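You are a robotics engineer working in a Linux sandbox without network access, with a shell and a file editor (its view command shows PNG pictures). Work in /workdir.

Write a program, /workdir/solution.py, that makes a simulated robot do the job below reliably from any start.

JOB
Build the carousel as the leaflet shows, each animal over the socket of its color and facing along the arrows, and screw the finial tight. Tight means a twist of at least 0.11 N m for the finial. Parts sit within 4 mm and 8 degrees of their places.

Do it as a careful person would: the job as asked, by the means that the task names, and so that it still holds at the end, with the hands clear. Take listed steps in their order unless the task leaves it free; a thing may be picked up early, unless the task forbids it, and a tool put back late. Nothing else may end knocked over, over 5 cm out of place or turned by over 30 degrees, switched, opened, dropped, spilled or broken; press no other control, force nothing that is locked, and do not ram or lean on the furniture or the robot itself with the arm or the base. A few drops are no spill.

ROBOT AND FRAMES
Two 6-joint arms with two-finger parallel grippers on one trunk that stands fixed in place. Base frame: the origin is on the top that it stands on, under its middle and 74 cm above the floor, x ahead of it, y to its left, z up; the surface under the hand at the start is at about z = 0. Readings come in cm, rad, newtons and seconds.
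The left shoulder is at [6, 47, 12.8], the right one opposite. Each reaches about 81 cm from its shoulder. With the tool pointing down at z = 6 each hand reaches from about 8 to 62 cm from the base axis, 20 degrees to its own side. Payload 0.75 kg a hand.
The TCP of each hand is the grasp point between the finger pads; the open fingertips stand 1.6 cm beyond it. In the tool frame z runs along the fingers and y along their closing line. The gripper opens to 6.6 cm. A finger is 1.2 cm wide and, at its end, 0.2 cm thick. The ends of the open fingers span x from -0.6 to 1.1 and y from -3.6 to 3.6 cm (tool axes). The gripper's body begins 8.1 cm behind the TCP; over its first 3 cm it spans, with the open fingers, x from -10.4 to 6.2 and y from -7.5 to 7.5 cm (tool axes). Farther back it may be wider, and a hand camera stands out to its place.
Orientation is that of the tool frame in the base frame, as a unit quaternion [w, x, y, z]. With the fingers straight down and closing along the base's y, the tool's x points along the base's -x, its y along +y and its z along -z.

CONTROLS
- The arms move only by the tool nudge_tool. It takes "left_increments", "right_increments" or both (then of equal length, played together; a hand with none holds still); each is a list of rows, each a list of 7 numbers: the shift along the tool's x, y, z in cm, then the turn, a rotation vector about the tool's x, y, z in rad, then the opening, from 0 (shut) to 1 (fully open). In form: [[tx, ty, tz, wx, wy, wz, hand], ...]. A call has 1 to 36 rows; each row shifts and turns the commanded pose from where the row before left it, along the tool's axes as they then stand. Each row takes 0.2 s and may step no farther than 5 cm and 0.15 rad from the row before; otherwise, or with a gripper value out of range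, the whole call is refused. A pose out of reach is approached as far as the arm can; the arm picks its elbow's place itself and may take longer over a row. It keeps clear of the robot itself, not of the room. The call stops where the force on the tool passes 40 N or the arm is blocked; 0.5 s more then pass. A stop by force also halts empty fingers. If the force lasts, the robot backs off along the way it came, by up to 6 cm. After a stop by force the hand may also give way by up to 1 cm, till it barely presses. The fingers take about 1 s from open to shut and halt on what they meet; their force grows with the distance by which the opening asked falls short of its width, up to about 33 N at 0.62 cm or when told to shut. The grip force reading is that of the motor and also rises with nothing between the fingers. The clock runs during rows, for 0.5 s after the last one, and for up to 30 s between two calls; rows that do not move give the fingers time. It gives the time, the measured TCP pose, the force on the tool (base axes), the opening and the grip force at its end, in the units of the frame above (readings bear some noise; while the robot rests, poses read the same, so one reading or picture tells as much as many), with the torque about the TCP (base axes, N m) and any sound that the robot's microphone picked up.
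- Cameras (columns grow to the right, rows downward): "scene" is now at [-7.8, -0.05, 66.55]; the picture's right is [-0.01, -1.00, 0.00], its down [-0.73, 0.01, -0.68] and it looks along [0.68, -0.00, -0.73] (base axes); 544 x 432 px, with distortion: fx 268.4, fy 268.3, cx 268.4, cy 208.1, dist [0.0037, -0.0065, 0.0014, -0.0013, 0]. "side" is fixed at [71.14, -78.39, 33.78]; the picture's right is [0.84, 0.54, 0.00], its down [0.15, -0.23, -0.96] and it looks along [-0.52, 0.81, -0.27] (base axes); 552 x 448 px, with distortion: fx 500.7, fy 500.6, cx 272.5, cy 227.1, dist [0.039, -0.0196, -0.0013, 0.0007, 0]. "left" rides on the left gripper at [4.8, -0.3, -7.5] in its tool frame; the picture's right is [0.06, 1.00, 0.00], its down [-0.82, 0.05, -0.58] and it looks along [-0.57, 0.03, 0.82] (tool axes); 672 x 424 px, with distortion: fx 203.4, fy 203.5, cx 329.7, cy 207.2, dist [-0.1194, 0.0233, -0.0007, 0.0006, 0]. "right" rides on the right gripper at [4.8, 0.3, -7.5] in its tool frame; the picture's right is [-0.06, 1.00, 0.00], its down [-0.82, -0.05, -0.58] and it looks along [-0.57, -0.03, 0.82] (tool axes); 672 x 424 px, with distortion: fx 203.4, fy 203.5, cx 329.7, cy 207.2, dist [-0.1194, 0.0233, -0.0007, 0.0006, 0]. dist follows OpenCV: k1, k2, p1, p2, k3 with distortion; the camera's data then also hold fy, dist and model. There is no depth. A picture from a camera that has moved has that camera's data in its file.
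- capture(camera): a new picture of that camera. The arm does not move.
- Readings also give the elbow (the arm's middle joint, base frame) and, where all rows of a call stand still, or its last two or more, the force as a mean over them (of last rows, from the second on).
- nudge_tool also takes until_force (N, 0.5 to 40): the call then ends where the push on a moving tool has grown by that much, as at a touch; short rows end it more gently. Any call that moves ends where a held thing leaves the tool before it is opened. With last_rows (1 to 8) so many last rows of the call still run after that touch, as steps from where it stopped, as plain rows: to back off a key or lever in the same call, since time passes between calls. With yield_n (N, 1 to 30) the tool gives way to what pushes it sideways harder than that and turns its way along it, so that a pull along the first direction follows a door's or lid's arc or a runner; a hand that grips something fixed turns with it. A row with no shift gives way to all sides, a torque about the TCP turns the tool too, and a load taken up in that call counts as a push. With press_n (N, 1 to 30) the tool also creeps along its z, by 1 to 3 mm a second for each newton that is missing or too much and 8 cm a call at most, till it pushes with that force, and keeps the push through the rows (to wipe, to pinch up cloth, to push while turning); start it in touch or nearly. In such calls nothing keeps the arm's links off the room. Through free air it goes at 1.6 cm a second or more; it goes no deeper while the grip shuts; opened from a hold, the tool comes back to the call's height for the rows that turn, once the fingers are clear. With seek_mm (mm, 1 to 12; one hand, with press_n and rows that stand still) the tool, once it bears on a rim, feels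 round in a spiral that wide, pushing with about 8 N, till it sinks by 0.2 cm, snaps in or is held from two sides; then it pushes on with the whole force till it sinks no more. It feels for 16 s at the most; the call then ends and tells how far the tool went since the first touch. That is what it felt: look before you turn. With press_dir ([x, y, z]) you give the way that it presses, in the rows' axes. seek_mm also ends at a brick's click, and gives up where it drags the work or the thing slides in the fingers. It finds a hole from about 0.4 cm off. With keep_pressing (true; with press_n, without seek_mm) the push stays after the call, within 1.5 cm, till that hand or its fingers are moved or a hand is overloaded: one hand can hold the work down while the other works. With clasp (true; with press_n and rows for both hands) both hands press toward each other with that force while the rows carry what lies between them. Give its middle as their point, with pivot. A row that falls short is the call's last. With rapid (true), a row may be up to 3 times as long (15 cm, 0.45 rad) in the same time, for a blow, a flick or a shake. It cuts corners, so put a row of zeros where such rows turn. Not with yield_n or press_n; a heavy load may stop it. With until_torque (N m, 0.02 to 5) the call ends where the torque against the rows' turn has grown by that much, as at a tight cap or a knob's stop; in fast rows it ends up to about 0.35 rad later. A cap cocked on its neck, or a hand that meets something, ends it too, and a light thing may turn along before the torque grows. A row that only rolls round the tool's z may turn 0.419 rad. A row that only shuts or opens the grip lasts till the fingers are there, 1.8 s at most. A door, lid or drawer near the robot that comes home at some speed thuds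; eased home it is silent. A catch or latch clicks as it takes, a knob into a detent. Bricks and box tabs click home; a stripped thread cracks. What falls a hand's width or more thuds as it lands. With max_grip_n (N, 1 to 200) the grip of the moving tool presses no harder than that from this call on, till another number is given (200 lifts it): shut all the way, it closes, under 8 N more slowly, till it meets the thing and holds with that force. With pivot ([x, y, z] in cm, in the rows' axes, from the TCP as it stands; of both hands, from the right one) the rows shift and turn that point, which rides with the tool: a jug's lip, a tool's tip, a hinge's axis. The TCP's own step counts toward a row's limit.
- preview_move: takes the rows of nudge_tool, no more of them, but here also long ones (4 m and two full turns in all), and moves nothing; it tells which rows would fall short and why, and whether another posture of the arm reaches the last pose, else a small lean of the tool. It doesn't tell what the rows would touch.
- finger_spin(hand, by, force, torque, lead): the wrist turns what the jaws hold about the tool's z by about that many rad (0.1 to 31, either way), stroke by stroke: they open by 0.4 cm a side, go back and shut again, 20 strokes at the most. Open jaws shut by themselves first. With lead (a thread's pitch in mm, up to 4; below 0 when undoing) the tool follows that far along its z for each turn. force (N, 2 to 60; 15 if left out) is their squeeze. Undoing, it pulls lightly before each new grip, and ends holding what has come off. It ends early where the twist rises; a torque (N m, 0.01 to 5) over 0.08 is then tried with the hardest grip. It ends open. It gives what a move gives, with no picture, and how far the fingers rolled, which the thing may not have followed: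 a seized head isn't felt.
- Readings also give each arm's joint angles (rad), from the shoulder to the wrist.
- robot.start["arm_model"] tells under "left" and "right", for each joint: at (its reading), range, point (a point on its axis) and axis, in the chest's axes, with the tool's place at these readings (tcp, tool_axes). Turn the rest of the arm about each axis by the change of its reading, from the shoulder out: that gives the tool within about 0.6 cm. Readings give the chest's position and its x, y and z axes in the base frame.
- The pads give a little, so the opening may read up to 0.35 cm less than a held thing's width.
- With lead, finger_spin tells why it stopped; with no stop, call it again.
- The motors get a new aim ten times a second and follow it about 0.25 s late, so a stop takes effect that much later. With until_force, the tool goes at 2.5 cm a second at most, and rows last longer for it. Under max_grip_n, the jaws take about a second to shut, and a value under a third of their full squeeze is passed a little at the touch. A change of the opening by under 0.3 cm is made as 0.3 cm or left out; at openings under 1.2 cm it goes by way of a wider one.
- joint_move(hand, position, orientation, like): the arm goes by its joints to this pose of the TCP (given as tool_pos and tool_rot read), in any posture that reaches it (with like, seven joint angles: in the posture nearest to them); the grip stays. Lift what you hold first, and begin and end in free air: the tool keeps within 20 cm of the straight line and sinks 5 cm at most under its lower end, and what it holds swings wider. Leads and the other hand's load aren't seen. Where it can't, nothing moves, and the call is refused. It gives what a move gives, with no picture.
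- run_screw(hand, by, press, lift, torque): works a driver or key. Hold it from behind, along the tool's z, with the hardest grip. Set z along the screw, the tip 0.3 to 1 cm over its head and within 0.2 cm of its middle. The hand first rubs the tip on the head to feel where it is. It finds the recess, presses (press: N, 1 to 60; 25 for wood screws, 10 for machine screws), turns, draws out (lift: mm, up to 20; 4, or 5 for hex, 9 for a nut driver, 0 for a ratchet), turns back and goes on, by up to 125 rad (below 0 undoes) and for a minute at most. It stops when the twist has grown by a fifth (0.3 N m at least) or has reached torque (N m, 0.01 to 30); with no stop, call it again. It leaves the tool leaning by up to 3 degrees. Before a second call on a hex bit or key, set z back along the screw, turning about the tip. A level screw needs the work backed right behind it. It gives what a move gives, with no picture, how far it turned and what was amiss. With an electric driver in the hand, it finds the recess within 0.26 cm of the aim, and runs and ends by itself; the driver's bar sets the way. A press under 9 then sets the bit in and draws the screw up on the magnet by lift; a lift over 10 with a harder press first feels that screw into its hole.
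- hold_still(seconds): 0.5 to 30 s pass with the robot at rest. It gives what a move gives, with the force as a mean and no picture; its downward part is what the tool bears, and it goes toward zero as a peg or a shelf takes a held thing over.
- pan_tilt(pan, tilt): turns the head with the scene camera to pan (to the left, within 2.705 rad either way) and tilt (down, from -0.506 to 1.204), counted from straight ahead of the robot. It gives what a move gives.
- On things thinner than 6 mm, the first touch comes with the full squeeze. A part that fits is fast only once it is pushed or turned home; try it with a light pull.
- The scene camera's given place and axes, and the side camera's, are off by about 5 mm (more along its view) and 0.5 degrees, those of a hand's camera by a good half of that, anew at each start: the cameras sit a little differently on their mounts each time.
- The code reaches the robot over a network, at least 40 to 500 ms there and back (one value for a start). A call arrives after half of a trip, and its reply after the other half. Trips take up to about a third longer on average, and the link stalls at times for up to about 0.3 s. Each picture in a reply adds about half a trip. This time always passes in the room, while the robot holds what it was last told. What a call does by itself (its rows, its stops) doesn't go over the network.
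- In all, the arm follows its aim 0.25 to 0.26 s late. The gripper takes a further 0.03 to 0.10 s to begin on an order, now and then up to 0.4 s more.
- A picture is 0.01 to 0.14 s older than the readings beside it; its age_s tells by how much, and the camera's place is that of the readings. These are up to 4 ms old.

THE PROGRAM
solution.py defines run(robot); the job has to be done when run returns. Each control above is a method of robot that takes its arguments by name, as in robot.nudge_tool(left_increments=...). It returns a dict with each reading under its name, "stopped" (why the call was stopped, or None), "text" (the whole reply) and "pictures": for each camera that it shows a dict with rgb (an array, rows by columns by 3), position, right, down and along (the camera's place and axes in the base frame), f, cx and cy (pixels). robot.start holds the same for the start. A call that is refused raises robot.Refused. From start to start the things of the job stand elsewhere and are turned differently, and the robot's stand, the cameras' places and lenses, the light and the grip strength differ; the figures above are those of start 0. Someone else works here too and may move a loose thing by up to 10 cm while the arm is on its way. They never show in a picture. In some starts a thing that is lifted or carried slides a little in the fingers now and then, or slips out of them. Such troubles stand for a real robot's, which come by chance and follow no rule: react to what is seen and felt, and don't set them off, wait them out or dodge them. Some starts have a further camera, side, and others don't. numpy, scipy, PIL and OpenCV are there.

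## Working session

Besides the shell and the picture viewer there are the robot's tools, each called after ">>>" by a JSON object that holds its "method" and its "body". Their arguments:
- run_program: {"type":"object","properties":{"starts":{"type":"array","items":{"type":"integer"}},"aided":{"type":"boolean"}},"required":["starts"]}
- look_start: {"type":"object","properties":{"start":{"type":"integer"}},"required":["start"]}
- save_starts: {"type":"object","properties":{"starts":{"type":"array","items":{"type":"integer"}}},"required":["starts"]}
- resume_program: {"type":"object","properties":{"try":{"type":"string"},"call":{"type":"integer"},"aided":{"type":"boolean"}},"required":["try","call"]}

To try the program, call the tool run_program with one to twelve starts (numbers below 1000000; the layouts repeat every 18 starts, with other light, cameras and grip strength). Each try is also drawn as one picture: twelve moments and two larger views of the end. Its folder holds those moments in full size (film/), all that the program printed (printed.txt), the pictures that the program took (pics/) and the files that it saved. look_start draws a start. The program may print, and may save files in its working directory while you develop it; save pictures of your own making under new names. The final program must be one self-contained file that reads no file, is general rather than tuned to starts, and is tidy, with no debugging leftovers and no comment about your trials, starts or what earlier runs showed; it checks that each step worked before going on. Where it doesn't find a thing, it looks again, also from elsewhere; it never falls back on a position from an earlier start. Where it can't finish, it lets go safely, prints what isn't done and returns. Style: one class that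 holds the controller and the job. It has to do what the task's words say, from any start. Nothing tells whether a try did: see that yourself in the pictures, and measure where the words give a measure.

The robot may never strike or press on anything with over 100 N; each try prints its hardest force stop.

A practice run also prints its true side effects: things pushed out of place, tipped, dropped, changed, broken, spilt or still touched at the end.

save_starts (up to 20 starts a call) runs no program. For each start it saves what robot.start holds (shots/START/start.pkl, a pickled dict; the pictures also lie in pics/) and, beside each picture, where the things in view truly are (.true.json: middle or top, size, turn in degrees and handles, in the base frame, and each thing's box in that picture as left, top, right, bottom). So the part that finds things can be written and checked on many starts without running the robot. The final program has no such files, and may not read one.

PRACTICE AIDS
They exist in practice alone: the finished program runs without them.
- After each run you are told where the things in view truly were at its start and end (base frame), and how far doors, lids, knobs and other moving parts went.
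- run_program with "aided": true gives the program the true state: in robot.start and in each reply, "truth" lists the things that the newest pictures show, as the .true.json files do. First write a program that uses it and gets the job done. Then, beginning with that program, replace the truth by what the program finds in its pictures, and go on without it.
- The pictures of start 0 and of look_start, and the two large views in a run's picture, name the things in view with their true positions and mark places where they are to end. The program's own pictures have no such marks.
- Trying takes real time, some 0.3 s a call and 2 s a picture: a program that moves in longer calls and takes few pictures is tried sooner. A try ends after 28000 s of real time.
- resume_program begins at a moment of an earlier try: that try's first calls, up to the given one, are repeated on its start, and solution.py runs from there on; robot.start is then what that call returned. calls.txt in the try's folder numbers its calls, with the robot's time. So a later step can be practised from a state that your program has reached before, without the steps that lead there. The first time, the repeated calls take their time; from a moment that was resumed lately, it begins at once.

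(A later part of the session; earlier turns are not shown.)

>>> {"method": "run_program", "body": {"starts": [1,7,13,10,14,0,3,4,9,12,16], "aided": true}}

```text
start 1: the program ran to its end; ended at 2076 s after 1196 calls; force stops 0; side effects: none; picture: runs/028_start1/film.png
truly, at the start (base frame, cm): brass washer middle [26.0, 17.0, 2.2], turned -90.0 degrees; carousel platform middle [43.5, 26.5, 2.7], turned -70.0 degrees; column drum middle [49.2, 0.0, 3.0], turned -90.0 degrees; column drum middle [51.3, 10.9, 3.0], turned -161.0 degrees; striped canopy middle [41.8, -16.7, 3.3], turned -167.0 degrees; crown ring middle [54.4, -34.1, 1.2], turned 106.0 degrees; carousel pole middle [29.0, 41.0, 5.8], turned -90.0 degrees; short bead middle [22.8, -34.1, 1.8], turned -52.0 degrees; wooden duck middle [18.6, -4.1, 0.8], turned 65.0 degrees; carousel pole middle [35.0, 41.0, 5.8], turned -90.0 degrees; long bead middle [26.7, -25.5, 2.6], turned 18.0 degrees; wooden whale middle [20.4, 16.2, 1.9], turned -49.0 degrees; carousel pole middle [41.0, 41.0, 5.8], turned -90.0 degrees; short bead middle [46.9, -40.6, 0.6], turned 45.0 degrees; wooden rabbit middle [24.9, 31.6, 3.2], turned 143.0 degrees; carousel pole middle [47.0, 41.0, 5.8], turned -90.0 degrees
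truly, at the end (base frame, cm): brass washer middle [34.5, 4.7, 3.6], turned -22.0 degrees; carousel platform middle [34.6, 4.6, 5.3], turned 166.0 degrees; column drum middle [34.6, 4.7, 8.6], turned -67.0 degrees; column drum middle [34.6, 4.7, 12.2], turned -130.0 degrees; striped canopy middle [34.5, 4.7, 16.1], turned 136.0 degrees; crown ring middle [34.5, 4.7, 18.8], turned 147.0 degrees; carousel pole middle [28.9, 6.1, 9.2], turned -23.0 degrees; short bead middle [36.0, 10.3, 6.6], turned 172.0 degrees; wooden duck middle [36.0, 10.3, 9.1], turned 164.0 degrees; carousel pole middle [33.2, -0.9, 9.2], turned -2.0 degrees; long bead middle [29.0, 6.1, 7.4], turned -77.0 degrees; wooden whale middle [29.0, 6.1, 10.4], turned -104.0 degrees; carousel pole middle [40.2, 3.4, 9.2], turned 119.0 degrees; short bead middle [33.2, -0.9, 6.6], turned -38.0 degrees; wooden rabbit middle [33.2, -0.9, 9.2], turned -16.0 degrees; carousel pole middle [36.0, 10.3, 9.2], turned -35.0 degrees
Setback: the short bead does not go in
Setback: the short bead does not go in
Setback: the long bead does not go in
Setback: the duck does not go in
Setback: the rabbit does not show in its place
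 straighten rabbit 826 [0.8 -1.7 2.4 -0.0 -0.0 -5.2]
The carousel is built, and the finial is tight.
calls 1196 clock 2075.5 cpu 62

start 7: the program ran to its end; ended at 2205 s after 1148 calls; force stops 0; side effects: none; picture: runs/028_start7/film.png
truly, at the start (base frame, cm): brass washer middle [26.0, 17.0, 2.2], turned -90.0 degrees; carousel platform middle [43.5, 26.5, 2.7], turned -70.0 degrees; column drum middle [52.1, -0.7, 3.0], turned -90.0 degrees; column drum middle [49.2, 9.0, 3.0], turned -90.0 degrees; striped canopy middle [41.5, -17.7, 3.3], turned -176.0 degrees; crown ring middle [41.0, -38.2, 1.3], turned -166.0 degrees; carousel pole middle [29.0, 41.0, 5.8], turned -90.0 degrees; short bead middle [27.6, -21.2, 1.8], turned 79.0 degrees; wooden duck middle [20.3, -20.8, 1.9], turned 52.0 degrees; carousel pole middle [35.0, 41.0, 5.8], turned -90.0 degrees; long bead middle [22.8, -13.4, 2.6], turned -114.0 degrees; wooden whale middle [16.7, 22.9, 1.6], turned 104.0 degrees; carousel pole middle [41.0, 41.0, 5.8], turned -90.0 degrees; short bead middle [36.9, -31.2, 1.8], turned 148.0 degrees; wooden rabbit middle [18.8, 36.8, 0.8], turned -99.0 degrees; carousel pole middle [47.0, 41.0, 5.8], turned -90.0 degrees
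truly, at the end (base frame, cm): brass washer middle [34.6, 4.6, 3.6], turned 162.0 degrees; carousel platform middle [34.6, 4.5, 5.3], turned 166.0 degrees; column drum middle [34.6, 4.5, 8.6], turned -112.0 degrees; column drum middle [34.6, 4.5, 12.2], turned -116.0 degrees; striped canopy middle [34.6, 4.5, 16.1], turned -127.0 degrees; crown ring middle [34.6, 4.5, 18.8], turned -33.0 degrees; carousel pole middle [28.9, 5.8, 9.2], turned -119.0 degrees; short bead middle [35.9, 10.1, 6.6], turned 102.0 degrees; wooden duck middle [36.0, 10.0, 9.1], turned 170.0 degrees; carousel pole middle [33.2, -1.1, 9.2], turned -154.0 degrees; long bead middle [28.9, 5.9, 7.4], turned -73.0 degrees; wooden whale middle [28.8, 5.8, 10.4], turned -104.0 degrees; carousel pole middle [40.3, 3.1, 9.2], turned 128.0 degrees; short bead middle [33.2, -1.1, 6.6], turned 38.0 degrees; wooden rabbit middle [33.2, -1.1, 9.2], turned -15.0 degrees; carousel pole middle [36.0, 10.1, 9.2], turned -55.0 degrees
Setback: the pole does not go in
Setback: the short bead does not go in
Setback: the long bead does not go in
Setback: the long bead does not go in
Setback: the fingers have missed the rabbit
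Setback: the canopy does not go in
The carousel is built, and the finial is tight.
calls 1148 clock 2204.6 cpu 78

start 13: the program ran to its end; ended at 1646 s after 1077 calls; force stops 0; side effects: none; picture: runs/028_start13/film.png
truly, at the start (base frame, cm): brass washer middle [21.0, 12.0, 2.2], turned -90.0 degrees; carousel platform middle [38.5, 21.5, 2.7], turned -70.0 degrees; column drum middle [44.3, -8.8, 3.0], turned -67.0 degrees; column drum middle [45.8, 7.5, 3.0], turned 31.0 degrees; striped canopy middle [36.4, -21.3, 3.3], turned -88.0 degrees; crown ring middle [46.9, -39.7, 1.8], turned -59.0 degrees; carousel pole middle [24.0, 36.0, 5.8], turned -90.0 degrees; short bead middle [18.5, -16.2, 1.8], turned 165.0 degrees; wooden duck middle [28.7, -41.8, 3.1], turned -88.0 degrees; carousel pole middle [30.0, 36.0, 5.8], turned -90.0 degrees; long bead middle [23.9, -40.3, 2.6], turned -27.0 degrees; wooden whale middle [12.7, 4.2, 0.8], turned -104.0 degrees; carousel pole middle [36.0, 36.0, 5.8], turned -90.0 degrees; short bead middle [30.4, -34.7, 1.8], turned 2.0 degrees; wooden rabbit middle [22.3, 20.4, 3.2], turned -65.0 degrees; carousel pole middle [42.0, 36.0, 5.8], turned -90.0 degrees
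truly, at the end (base frame, cm): brass washer middle [29.4, -0.5, 3.6], turned -71.0 degrees; carousel platform middle [29.4, -0.5, 5.3], turned -4.0 degrees; column drum middle [29.4, -0.5, 8.6], turned -72.0 degrees; column drum middle [29.4, -0.5, 12.2], turned 18.0 degrees; striped canopy middle [29.4, -0.5, 16.1], turned 10.0 degrees; crown ring middle [29.4, -0.5, 18.8], turned -69.0 degrees; carousel pole middle [35.2, -0.8, 9.2], turned -56.0 degrees; short bead middle [29.0, -6.2, 6.6], turned 51.0 degrees; wooden duck middle [29.1, -6.2, 9.1], turned -5.0 degrees; carousel pole middle [29.8, 5.3, 9.2], turned -8.0 degrees; long bead middle [23.6, -0.2, 7.4], turned 140.0 degrees; wooden whale middle [35.1, -0.7, 10.4], turned 86.0 degrees; carousel pole middle [23.7, -0.2, 9.2], turned -37.0 degrees; short bead middle [29.8, 5.3, 6.6], turned 74.0 degrees; wooden rabbit middle [29.8, 5.4, 9.2], turned 175.0 degrees; carousel pole middle [29.0, -6.2, 9.2], turned -20.0 degrees
Setback: the platform does not go in
Setback: the pole does not go in
The carousel is built, and the finial is tight.
calls 1077 clock 1645.8 cpu 70

start 10: the program ran to its end; ended at 1967 s after 1118 calls; force stops 0; side effects: none; picture: runs/028_start10/film.png
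truly, at the start (base frame, cm): brass washer middle [21.0, 12.0, 2.2], turned -90.0 degrees; carousel platform middle [38.5, 21.5, 2.7], turned -70.0 degrees; column drum middle [41.6, -4.9, 3.0], turned -126.0 degrees; column drum middle [42.2, 2.4, 3.0], turned 125.0 degrees; striped canopy middle [38.5, -22.5, 3.3], turned -90.0 degrees; crown ring middle [43.1, -38.6, 1.8], turned -178.0 degrees; carousel pole middle [24.0, 36.0, 5.8], turned -90.0 degrees; short bead middle [25.7, -40.4, 1.8], turned -72.0 degrees; wooden duck middle [17.8, -36.2, 3.1], turned 2.0 degrees; carousel pole middle [30.0, 36.0, 5.8], turned -90.0 degrees; long bead middle [12.5, -35.8, 0.9], turned -178.0 degrees; wooden whale middle [11.8, 11.6, 1.6], turned 63.0 degrees; carousel pole middle [36.0, 36.0, 5.8], turned -90.0 degrees; short bead middle [38.0, -43.7, 0.6], turned 87.0 degrees; wooden rabbit middle [12.6, -3.3, 2.0], turned 39.0 degrees; carousel pole middle [42.0, 36.0, 5.8], turned -90.0 degrees
truly, at the end (base frame, cm): brass washer middle [29.3, -0.5, 3.6], turned -76.0 degrees; carousel platform middle [29.3, -0.5, 5.3], turned 173.0 degrees; column drum middle [29.3, -0.5, 8.6], turned -113.0 degrees; column drum middle [29.3, -0.5, 12.2], turned 100.0 degrees; striped canopy middle [29.3, -0.5, 16.1], turned -156.0 degrees; crown ring middle [29.3, -0.5, 18.8], turned -77.0 degrees; carousel pole middle [23.5, 0.2, 9.2], turned -2.0 degrees; short bead middle [30.0, 5.3, 6.6], turned 161.0 degrees; wooden duck middle [30.0, 5.3, 9.1], turned 174.0 degrees; carousel pole middle [28.6, -6.2, 9.2], turned 6.0 degrees; long bead middle [23.6, 0.2, 7.4], turned -28.0 degrees; wooden whale middle [23.6, 0.2, 10.4], turned -95.0 degrees; carousel pole middle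 [35.1, -1.1, 9.2], turned -99.0 degrees; short bead middle [28.6, -6.2, 6.6], turned -3.0 degrees; wooden rabbit middle [28.5, -6.2, 9.2], turned -6.0 degrees; carousel pole middle [30.0, 5.3, 9.2], turned -127.0 degrees
Setback: the platform does not go in
Setback: the short bead does not go in
Setback: the rabbit does not go in
Setback: the duck does not show in its place
 straighten duck 725 [-1.1 -2.0 1.6 0.0 0.0 6.2]
Setback: the snail does not go in
The carousel is built, and the finial is tight.
calls 1118 clock 1966.9 cpu 65

start 14: the program ran to its end; ended at 1814 s after 1123 calls; force stops 3, the hardest at 46 N; side effects: none; picture: runs/028_start14/film.png
truly, at the start (base frame, cm): brass washer middle [26.0, 17.0, 2.2], turned -90.0 degrees; carousel platform middle [43.5, 26.5, 2.7], turned -70.0 degrees; column drum middle [51.7, 10.4, 3.0], turned 164.0 degrees; column drum middle [49.3, 5.2, 3.0], turned 105.0 degrees; striped canopy middle [43.5, -17.5, 3.3], turned -90.0 degrees; crown ring middle [46.1, -38.3, 1.3], turned 94.0 degrees; carousel pole middle [29.0, 41.0, 5.8], turned -90.0 degrees; short bead middle [17.2, -21.1, 0.6], turned 140.0 degrees; wooden duck middle [25.2, -25.8, 3.1], turned -80.0 degrees; carousel pole middle [35.0, 41.0, 5.8], turned -90.0 degrees; long bead middle [16.5, -7.5, 1.4], turned -74.0 degrees; wooden whale middle [23.5, 21.8, 2.8], turned 175.0 degrees; carousel pole middle [41.0, 41.0, 5.8], turned -90.0 degrees; short bead middle [58.2, -29.3, 0.6], turned 62.0 degrees; wooden rabbit middle [19.7, 41.7, 0.8], turned -115.0 degrees; carousel pole middle [47.0, 41.0, 5.8], turned -90.0 degrees
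truly, at the end (base frame, cm): brass washer middle [34.5, 4.6, 3.6], turned 145.0 degrees; carousel platform middle [34.5, 4.6, 5.3], turned 148.0 degrees; column drum middle [34.5, 4.6, 8.6], turned 141.0 degrees; column drum middle [34.5, 4.6, 12.2], turned 96.0 degrees; striped canopy middle [34.5, 4.6, 16.1], turned -62.0 degrees; crown ring middle [34.5, 4.6, 18.8], turned -150.0 degrees; carousel pole middle [29.6, 7.8, 9.2], turned -47.0 degrees; short bead middle [37.6, 9.6, 6.6], turned 127.0 degrees; wooden duck middle [37.6, 9.7, 9.1], turned 147.0 degrees; carousel pole middle [31.4, -0.3, 9.2], turned 174.0 degrees; long bead middle [29.6, 7.7, 7.4], turned -25.0 degrees; wooden whale middle [29.5, 7.8, 10.4], turned -122.0 degrees; carousel pole middle [39.4, 1.7, 9.2], turned 103.0 degrees; short bead middle [31.5, -0.2, 6.6], turned 137.0 degrees; wooden rabbit middle [31.4, -0.2, 9.2], turned -33.0 degrees; carousel pole middle [37.7, 9.6, 9.2], turned -146.0 degrees
Setback: the left arm stopped: stopped in row 1 (left hand): the force on the tool passed its limit at 46 N (the readings are from after the stop); the commanded pose is now the measured one
Setback: the left arm stopped: stopped in row 1 (left hand): the force on the tool passed its limit at 42 N (the readings are from after the stop); the commanded pose is now the measured one
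Setback: the left arm stopped: stopped in row 1 (left hand): the force on the tool passed its limit at 41 N (the readings are from after the stop); the commanded pose is now the measured one
The carousel is built, and the finial is tight.
calls 1123 clock 1813.7 cpu 95

start 0: the program ran to its end; ended at 1766 s after 1014 calls; force stops 0; side effects: none; picture: runs/028_start0/film.png
truly, at the start (base frame, cm): brass washer middle [26.0, 17.0, 2.2], turned -90.0 degrees; carousel platform middle [43.5, 26.5, 2.7], turned -70.0 degrees; column drum middle [51.8, 1.9, 3.0], turned 95.0 degrees; column drum middle [49.9, -2.6, 3.0], turned 5.0 degrees; striped canopy middle [40.7, -16.7, 3.3], turned 7.0 degrees; crown ring middle [54.5, -30.6, 1.2], turned 152.0 degrees; carousel pole middle [29.0, 41.0, 5.8], turned -90.0 degrees; short bead middle [24.3, -23.7, 1.8], turned -170.0 degrees; wooden duck middle [32.6, -35.2, 3.1], turned -50.0 degrees; carousel pole middle [35.0, 41.0, 5.8], turned -90.0 degrees; long bead middle [21.1, -7.0, 1.4], turned 125.0 degrees; wooden whale middle [29.5, 30.0, 2.8], turned 101.0 degrees; carousel pole middle [41.0, 41.0, 5.8], turned -90.0 degrees; short bead middle [46.8, -36.1, 1.8], turned -2.0 degrees; wooden rabbit middle [24.6, 39.3, 3.2], turned 97.0 degrees; carousel pole middle [47.0, 41.0, 5.8], turned -90.0 degrees
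truly, at the end (base frame, cm): brass washer middle [34.5, 4.6, 3.6], turned 169.0 degrees; carousel platform middle [34.5, 4.6, 5.3], turned 170.0 degrees; column drum middle [34.5, 4.6, 8.6], turned 80.0 degrees; column drum middle [34.5, 4.6, 12.2], turned -17.0 degrees; striped canopy middle [34.5, 4.6, 16.1], turned -47.0 degrees; crown ring middle [34.5, 4.6, 18.8], turned -165.0 degrees; carousel pole middle [28.8, 5.6, 9.2], turned -113.0 degrees; short bead middle [35.5, 10.3, 6.6], turned 151.0 degrees; wooden duck middle [35.5, 10.4, 9.1], turned 170.0 degrees; carousel pole middle [33.5, -1.1, 9.2], turned -170.0 degrees; long bead middle [28.8, 5.5, 7.4], turned 90.0 degrees; wooden whale middle [28.7, 5.6, 10.4], turned -99.0 degrees; carousel pole middle [40.4, 3.6, 9.2], turned 119.0 degrees; short bead middle [33.5, -1.1, 6.6], turned 96.0 degrees; wooden rabbit middle [33.5, -1.1, 9.2], turned -11.0 degrees; carousel pole middle [35.5, 10.3, 9.2], turned -143.0 degrees
Setback: the long bead does not go in
The carousel is built, and the finial is tight.
calls 1014 clock 1765.7 cpu 53

start 3: the program ran to its end; ended at 2125 s after 1270 calls; force stops 0; side effects: none; picture: runs/028_start3/film.png
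truly, at the start (base frame, cm): brass washer middle [26.0, 17.0, 2.2], turned -90.0 degrees; carousel platform middle [42.1, 25.1, 2.7], turned 93.0 degrees; column drum middle [52.3, -4.6, 3.0], turned 87.0 degrees; column drum middle [48.5, 3.5, 3.0], turned -96.0 degrees; striped canopy middle [43.5, -17.5, 3.3], turned -90.0 degrees; crown ring middle [46.9, -32.5, 1.8], turned -18.0 degrees; carousel pole middle [29.0, 41.0, 5.8], turned -90.0 degrees; short bead middle [16.9, -30.9, 0.6], turned 179.0 degrees; wooden duck middle [31.0, -30.1, 3.1], turned 169.0 degrees; carousel pole middle [35.0, 41.0, 5.8], turned -90.0 degrees; long bead middle [22.8, -27.3, 2.6], turned -139.0 degrees; wooden whale middle [20.8, -1.9, 1.6], turned 71.0 degrees; carousel pole middle [41.0, 41.0, 5.8], turned -90.0 degrees; short bead middle [41.9, -34.0, 1.8], turned -19.0 degrees; wooden rabbit middle [19.2, 41.1, 2.0], turned -133.0 degrees; carousel pole middle [47.0, 41.0, 5.8], turned -90.0 degrees
truly, at the end (base frame, cm): brass washer middle [34.7, 4.6, 3.6], turned -85.0 degrees; carousel platform middle [34.6, 4.7, 5.3], turned 20.0 degrees; column drum middle [34.7, 4.7, 8.6], turned 125.0 degrees; column drum middle [34.6, 4.7, 12.2], turned -65.0 degrees; striped canopy middle [34.7, 4.6, 16.1], turned 154.0 degrees; crown ring middle [34.9, -16.6, 1.8], turned 127.0 degrees; carousel pole middle [40.1, 6.6, 9.2], turned 97.0 degrees; short bead middle [36.6, -0.7, 6.6], turned 10.0 degrees; wooden duck middle [36.7, -0.6, 9.1], turned 18.0 degrees; carousel pole middle [32.7, 10.1, 9.2], turned -9.0 degrees; long bead middle [29.3, 2.7, 7.4], turned 15.0 degrees; wooden whale middle [40.2, 6.5, 10.4], turned 112.0 degrees; carousel pole middle [29.3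, 2.7, 9.2], turned -33.0 degrees; short bead middle [32.7, 10.1, 6.6], turned -93.0 degrees; wooden rabbit middle [32.7, 10.1, 9.2], turned -163.0 degrees; carousel pole middle [36.6, -0.6, 9.2], turned -27.0 degrees
Setback: the washer does not show in its place
Setback: the long bead does not go in
Setback: the long bead does not go in
Setback: the long bead does not go in
Setback: the long bead does not go in
Setback: the long bead does not go in
Setback: the left arm stopped: short of its goal
Setback: the canopy does not go in
Setback: the canopy does not go in
Setback: the canopy does not go in
Setback: the canopy does not go in
Setback: the crown ring does not go in
ABORTED
Not done: the crown ring
Not done: the finial
Not done: screwing the finial tight
calls 1270 clock 2124.7 cpu 60

start 4: the program ran to its end; ended at 1726 s after 1036 calls; force stops 0; side effects: none; picture: runs/028_start4/film.png
truly, at the start (base frame, cm): brass washer middle [26.0, 17.0, 2.2], turned -90.0 degrees; carousel platform middle [43.5, 26.5, 2.7], turned -70.0 degrees; column drum middle [51.5, 1.5, 3.0], turned 163.0 degrees; column drum middle [49.2, 9.0, 3.0], turned -90.0 degrees; striped canopy middle [43.5, -17.5, 3.3], turned -90.0 degrees; crown ring middle [42.8, -32.8, 1.8], turned 177.0 degrees; carousel pole middle [29.0, 41.0, 5.8], turned -90.0 degrees; short bead middle [18.0, -9.4, 0.6], turned 19.0 degrees; wooden duck middle [30.7, -28.0, 3.1], turned 24.0 degrees; carousel pole middle [35.0, 41.0, 5.8], turned -90.0 degrees; long bead middle [26.2, -20.3, 2.6], turned 179.0 degrees; wooden whale middle [18.0, 14.6, 1.6], turned -119.0 degrees; carousel pole middle [41.0, 41.0, 5.8], turned -90.0 degrees; short bead middle [37.7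, -29.3, 1.8], turned 21.0 degrees; wooden rabbit middle [26.3, 50.2, 0.8], turned -177.0 degrees; carousel pole middle [47.0, 41.0, 5.8], turned -90.0 degrees
truly, at the end (base frame, cm): brass washer middle [34.6, 4.4, 3.6], turned 161.0 degrees; carousel platform middle [34.7, 4.5, 5.3], turned 175.0 degrees; column drum middle [34.7, 4.5, 8.6], turned -152.0 degrees; column drum middle [34.7, 4.5, 12.2], turned -60.0 degrees; striped canopy middle [34.6, 4.5, 16.1], turned -144.0 degrees; crown ring middle [34.7, 4.5, 18.8], turned -91.0 degrees; carousel pole middle [29.0, 5.0, 9.2], turned 94.0 degrees; short bead middle [35.2, 10.2, 6.6], turned 6.0 degrees; wooden duck middle [35.1, 10.2, 9.1], turned 175.0 degrees; carousel pole middle [34.2, -1.3, 9.2], turned -169.0 degrees; long bead middle [29.0, 5.0, 7.4], turned 129.0 degrees; wooden whale middle [29.0, 4.9, 10.4], turned -95.0 degrees; carousel pole middle [40.5, 3.8, 9.2], turned -118.0 degrees; short bead middle [34.2, -1.4, 6.6], turned -69.0 degrees; wooden rabbit middle [34.2, -1.4, 9.2], turned -5.0 degrees; carousel pole middle [35.2, 10.2, 9.2], turned -33.0 degrees
Setback: the pole does not go in
Setback: the pole does not go in
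The carousel is built, and the finial is tight.
calls 1036 clock 1726.0 cpu 59

start 9: the program ran to its end; ended at 1631 s after 1026 calls; force stops 0; side effects: none; picture: runs/028_start9/film.png
truly, at the start (base frame, cm): brass washer middle [21.0, 12.0, 2.2], turned -90.0 degrees; carousel platform middle [38.5, 21.5, 2.7], turned -70.0 degrees; column drum middle [46.9, -7.2, 3.0], turned 162.0 degrees; column drum middle [44.1, 5.4, 3.0], turned -90.0 degrees; striped canopy middle [38.5, -22.5, 3.3], turned -90.0 degrees; crown ring middle [46.4, -40.3, 1.8], turned 48.0 degrees; carousel pole middle [24.0, 36.0, 5.8], turned -90.0 degrees; short bead middle [15.1, -9.9, 0.6], turned -91.0 degrees; wooden duck middle [28.6, -38.3, 3.1], turned -117.0 degrees; carousel pole middle [30.0, 36.0, 5.8], turned -90.0 degrees; long bead middle [17.7, -5.7, 2.6], turned -118.0 degrees; wooden whale middle [15.2, 1.8, 1.6], turned -52.0 degrees; carousel pole middle [36.0, 36.0, 5.8], turned -90.0 degrees; short bead middle [40.9, -33.9, 1.8], turned 91.0 degrees; wooden rabbit middle [21.7, 32.0, 3.2], turned 16.0 degrees; carousel pole middle [42.0, 36.0, 5.8], turned -90.0 degrees
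truly, at the end (base frame, cm): brass washer middle [29.4, -0.7, 3.6], turned -33.0 degrees; carousel platform middle [29.4, -0.7, 5.3], turned 163.0 degrees; column drum middle [29.4, -0.7, 8.6], turned 140.0 degrees; column drum middle [29.4, -0.7, 12.2], turned -104.0 degrees; striped canopy middle [29.5, -0.6, 16.1], turned 0.0 degrees; crown ring middle [29.5, -0.6, 18.8], turned 177.0 degrees; carousel pole middle [23.9, 1.0, 9.2], turned -14.0 degrees; short bead middle [31.1, 4.9, 6.6], turned -29.0 degrees; wooden duck middle [31.1, 5.0, 9.1], turned 163.0 degrees; carousel pole middle [27.7, -6.2, 9.2], turned -32.0 degrees; long bead middle [35.0, -2.2, 7.4], turned 177.0 degrees; wooden whale middle [23.9, 1.1, 10.4], turned -107.0 degrees; carousel pole middle [35.0, -2.2, 9.2], turned -124.0 degrees; short bead middle [27.8, -6.2, 6.6], turned 83.0 degrees; wooden rabbit middle [27.8, -6.1, 9.2], turned -17.0 degrees; carousel pole middle [31.1, 5.0, 9.2], turned -152.0 degrees
Setback: the pole does not go in
Setback: the duck does not go in
The carousel is built, and the finial is tight.
calls 1026 clock 1630.5 cpu 56

start 12: the program ran to its end; ended at 1468 s after 906 calls; force stops 0; side effects: none; picture: runs/028_start12/film.png
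truly, at the start (base frame, cm): brass washer middle [26.0, 17.0, 2.2], turned -90.0 degrees; carousel platform middle [40.2, 26.5, 2.7], turned -83.0 degrees; column drum middle [46.7, 4.0, 3.0], turned 52.0 degrees; column drum middle [47.5, 9.8, 3.0], turned -157.0 degrees; striped canopy middle [43.5, -17.5, 3.3], turned -90.0 degrees; crown ring middle [49.2, -34.7, 1.8], turned 22.0 degrees; carousel pole middle [29.0, 41.0, 5.8], turned -90.0 degrees; short bead middle [23.4, -30.8, 1.8], turned -177.0 degrees; wooden duck middle [21.0, -20.2, 2.5], turned -36.0 degrees; carousel pole middle [35.0, 41.0, 5.8], turned -90.0 degrees; long bead middle [16.8, -14.8, 1.4], turned 52.0 degrees; wooden whale middle [18.6, 28.3, 1.6], turned -89.0 degrees; carousel pole middle [41.0, 41.0, 5.8], turned -90.0 degrees; short bead middle [38.1, -32.0, 1.8], turned -90.0 degrees; wooden rabbit middle [18.8, 10.5, 2.0], turned 128.0 degrees; carousel pole middle [47.0, 41.0, 5.8], turned -90.0 degrees
truly, at the end (base frame, cm): brass washer middle [34.5, 4.7, 3.6], turned 110.0 degrees; carousel platform middle [34.5, 4.7, 5.3], turned -7.0 degrees; column drum middle [34.5, 4.7, 8.6], turned 74.0 degrees; column drum middle [34.5, 4.7, 12.2], turned -151.0 degrees; striped canopy middle [34.4, 4.7, 16.1], turned -137.0 degrees; crown ring middle [34.5, 4.7, 18.8], turned 109.0 degrees; carousel pole middle [40.2, 3.9, 9.2], turned 98.0 degrees; short bead middle [33.8, -1.1, 6.6], turned -10.0 degrees; wooden duck middle [33.9, -1.0, 9.1], turned -5.0 degrees; carousel pole middle [35.2, 10.5, 9.2], turned -1.0 degrees; long bead middle [40.2, 4.0, 7.4], turned 49.0 degrees; wooden whale middle [40.1, 3.8, 10.4], turned 82.0 degrees; carousel pole middle [28.7,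 5.5, 9.2], turned -51.0 degrees; wooden rabbit middle [35.3, 10.5, 9.2], turned 173.0 degrees; carousel pole middle [33.8, -1.0, 9.2], turned -141.0 degrees; long bead middle [28.7, 5.5, 7.4], turned 153.0 degrees
The carousel is built, and the finial is tight.
calls 906 clock 1468.3 cpu 46

start 16: the program ran to its end; ended at 1654 s after 1048 calls; force stops 0; side effects: none; picture: runs/028_start16/film.png
truly, at the start (base frame, cm): brass washer middle [26.0, 17.0, 2.2], turned -90.0 degrees; carousel platform middle [43.5, 26.5, 2.7], turned -70.0 degrees; column drum middle [49.2, 0.0, 3.0], turned -90.0 degrees; column drum middle [49.0, 5.9, 3.0], turned -130.0 degrees; striped canopy middle [43.5, -17.5, 3.3], turned -90.0 degrees; crown ring middle [44.4, -38.3, 1.2], turned 16.0 degrees; carousel pole middle [29.0, 41.0, 5.8], turned -90.0 degrees; short bead middle [18.0, -36.1, 0.6], turned 10.0 degrees; wooden duck middle [19.8, -9.3, 1.9], turned -179.0 degrees; carousel pole middle [35.0, 41.0, 5.8], turned -90.0 degrees; long bead middle [24.2, -30.9, 2.6], turned -62.0 degrees; wooden whale middle [17.4, 29.3, 1.6], turned -25.0 degrees; carousel pole middle [41.0, 41.0, 5.8], turned -90.0 degrees; short bead middle [38.9, -35.9, 1.8], turned -62.0 degrees; wooden rabbit middle [25.7, 24.0, 3.2], turned -111.0 degrees; carousel pole middle [47.0, 41.0, 5.8], turned -90.0 degrees
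truly, at the end (base frame, cm): brass washer middle [34.6, 4.5, 3.6], turned 155.0 degrees; carousel platform middle [34.6, 4.5, 5.3], turned 161.0 degrees; column drum middle [34.6, 4.5, 8.6], turned -73.0 degrees; column drum middle [34.6, 4.5, 12.2], turned -163.0 degrees; striped canopy middle [34.6, 4.5, 16.1], turned -119.0 degrees; crown ring middle [34.6, 4.5, 18.8], turned 171.0 degrees; carousel pole middle [29.1, 6.4, 9.2], turned 166.0 degrees; short bead middle [36.5, 10.0, 6.6], turned 140.0 degrees; wooden duck middle [36.6, 10.0, 9.1], turned 162.0 degrees; carousel pole middle [32.8, -1.0, 9.2], turned -11.0 degrees; long bead middle [40.1, 2.6, 7.4], turned 62.0 degrees; wooden whale middle [29.1, 6.4, 10.4], turned -108.0 degrees; carousel pole middle [40.1, 2.6, 9.2], turned -138.0 degrees; short bead middle [32.8, -1.0, 6.6], turned -96.0 degrees; wooden rabbit middle [32.8, -1.0, 9.2], turned -19.0 degrees; carousel pole middle [36.5, 10.0, 9.2], turned -153.0 degrees
Setback: the long bead does not go in
Setback: the long bead does not go in
Setback: the rabbit does not go in
The carousel is built, and the finial is tight.
calls 1048 clock 1654.2 cpu 53
```

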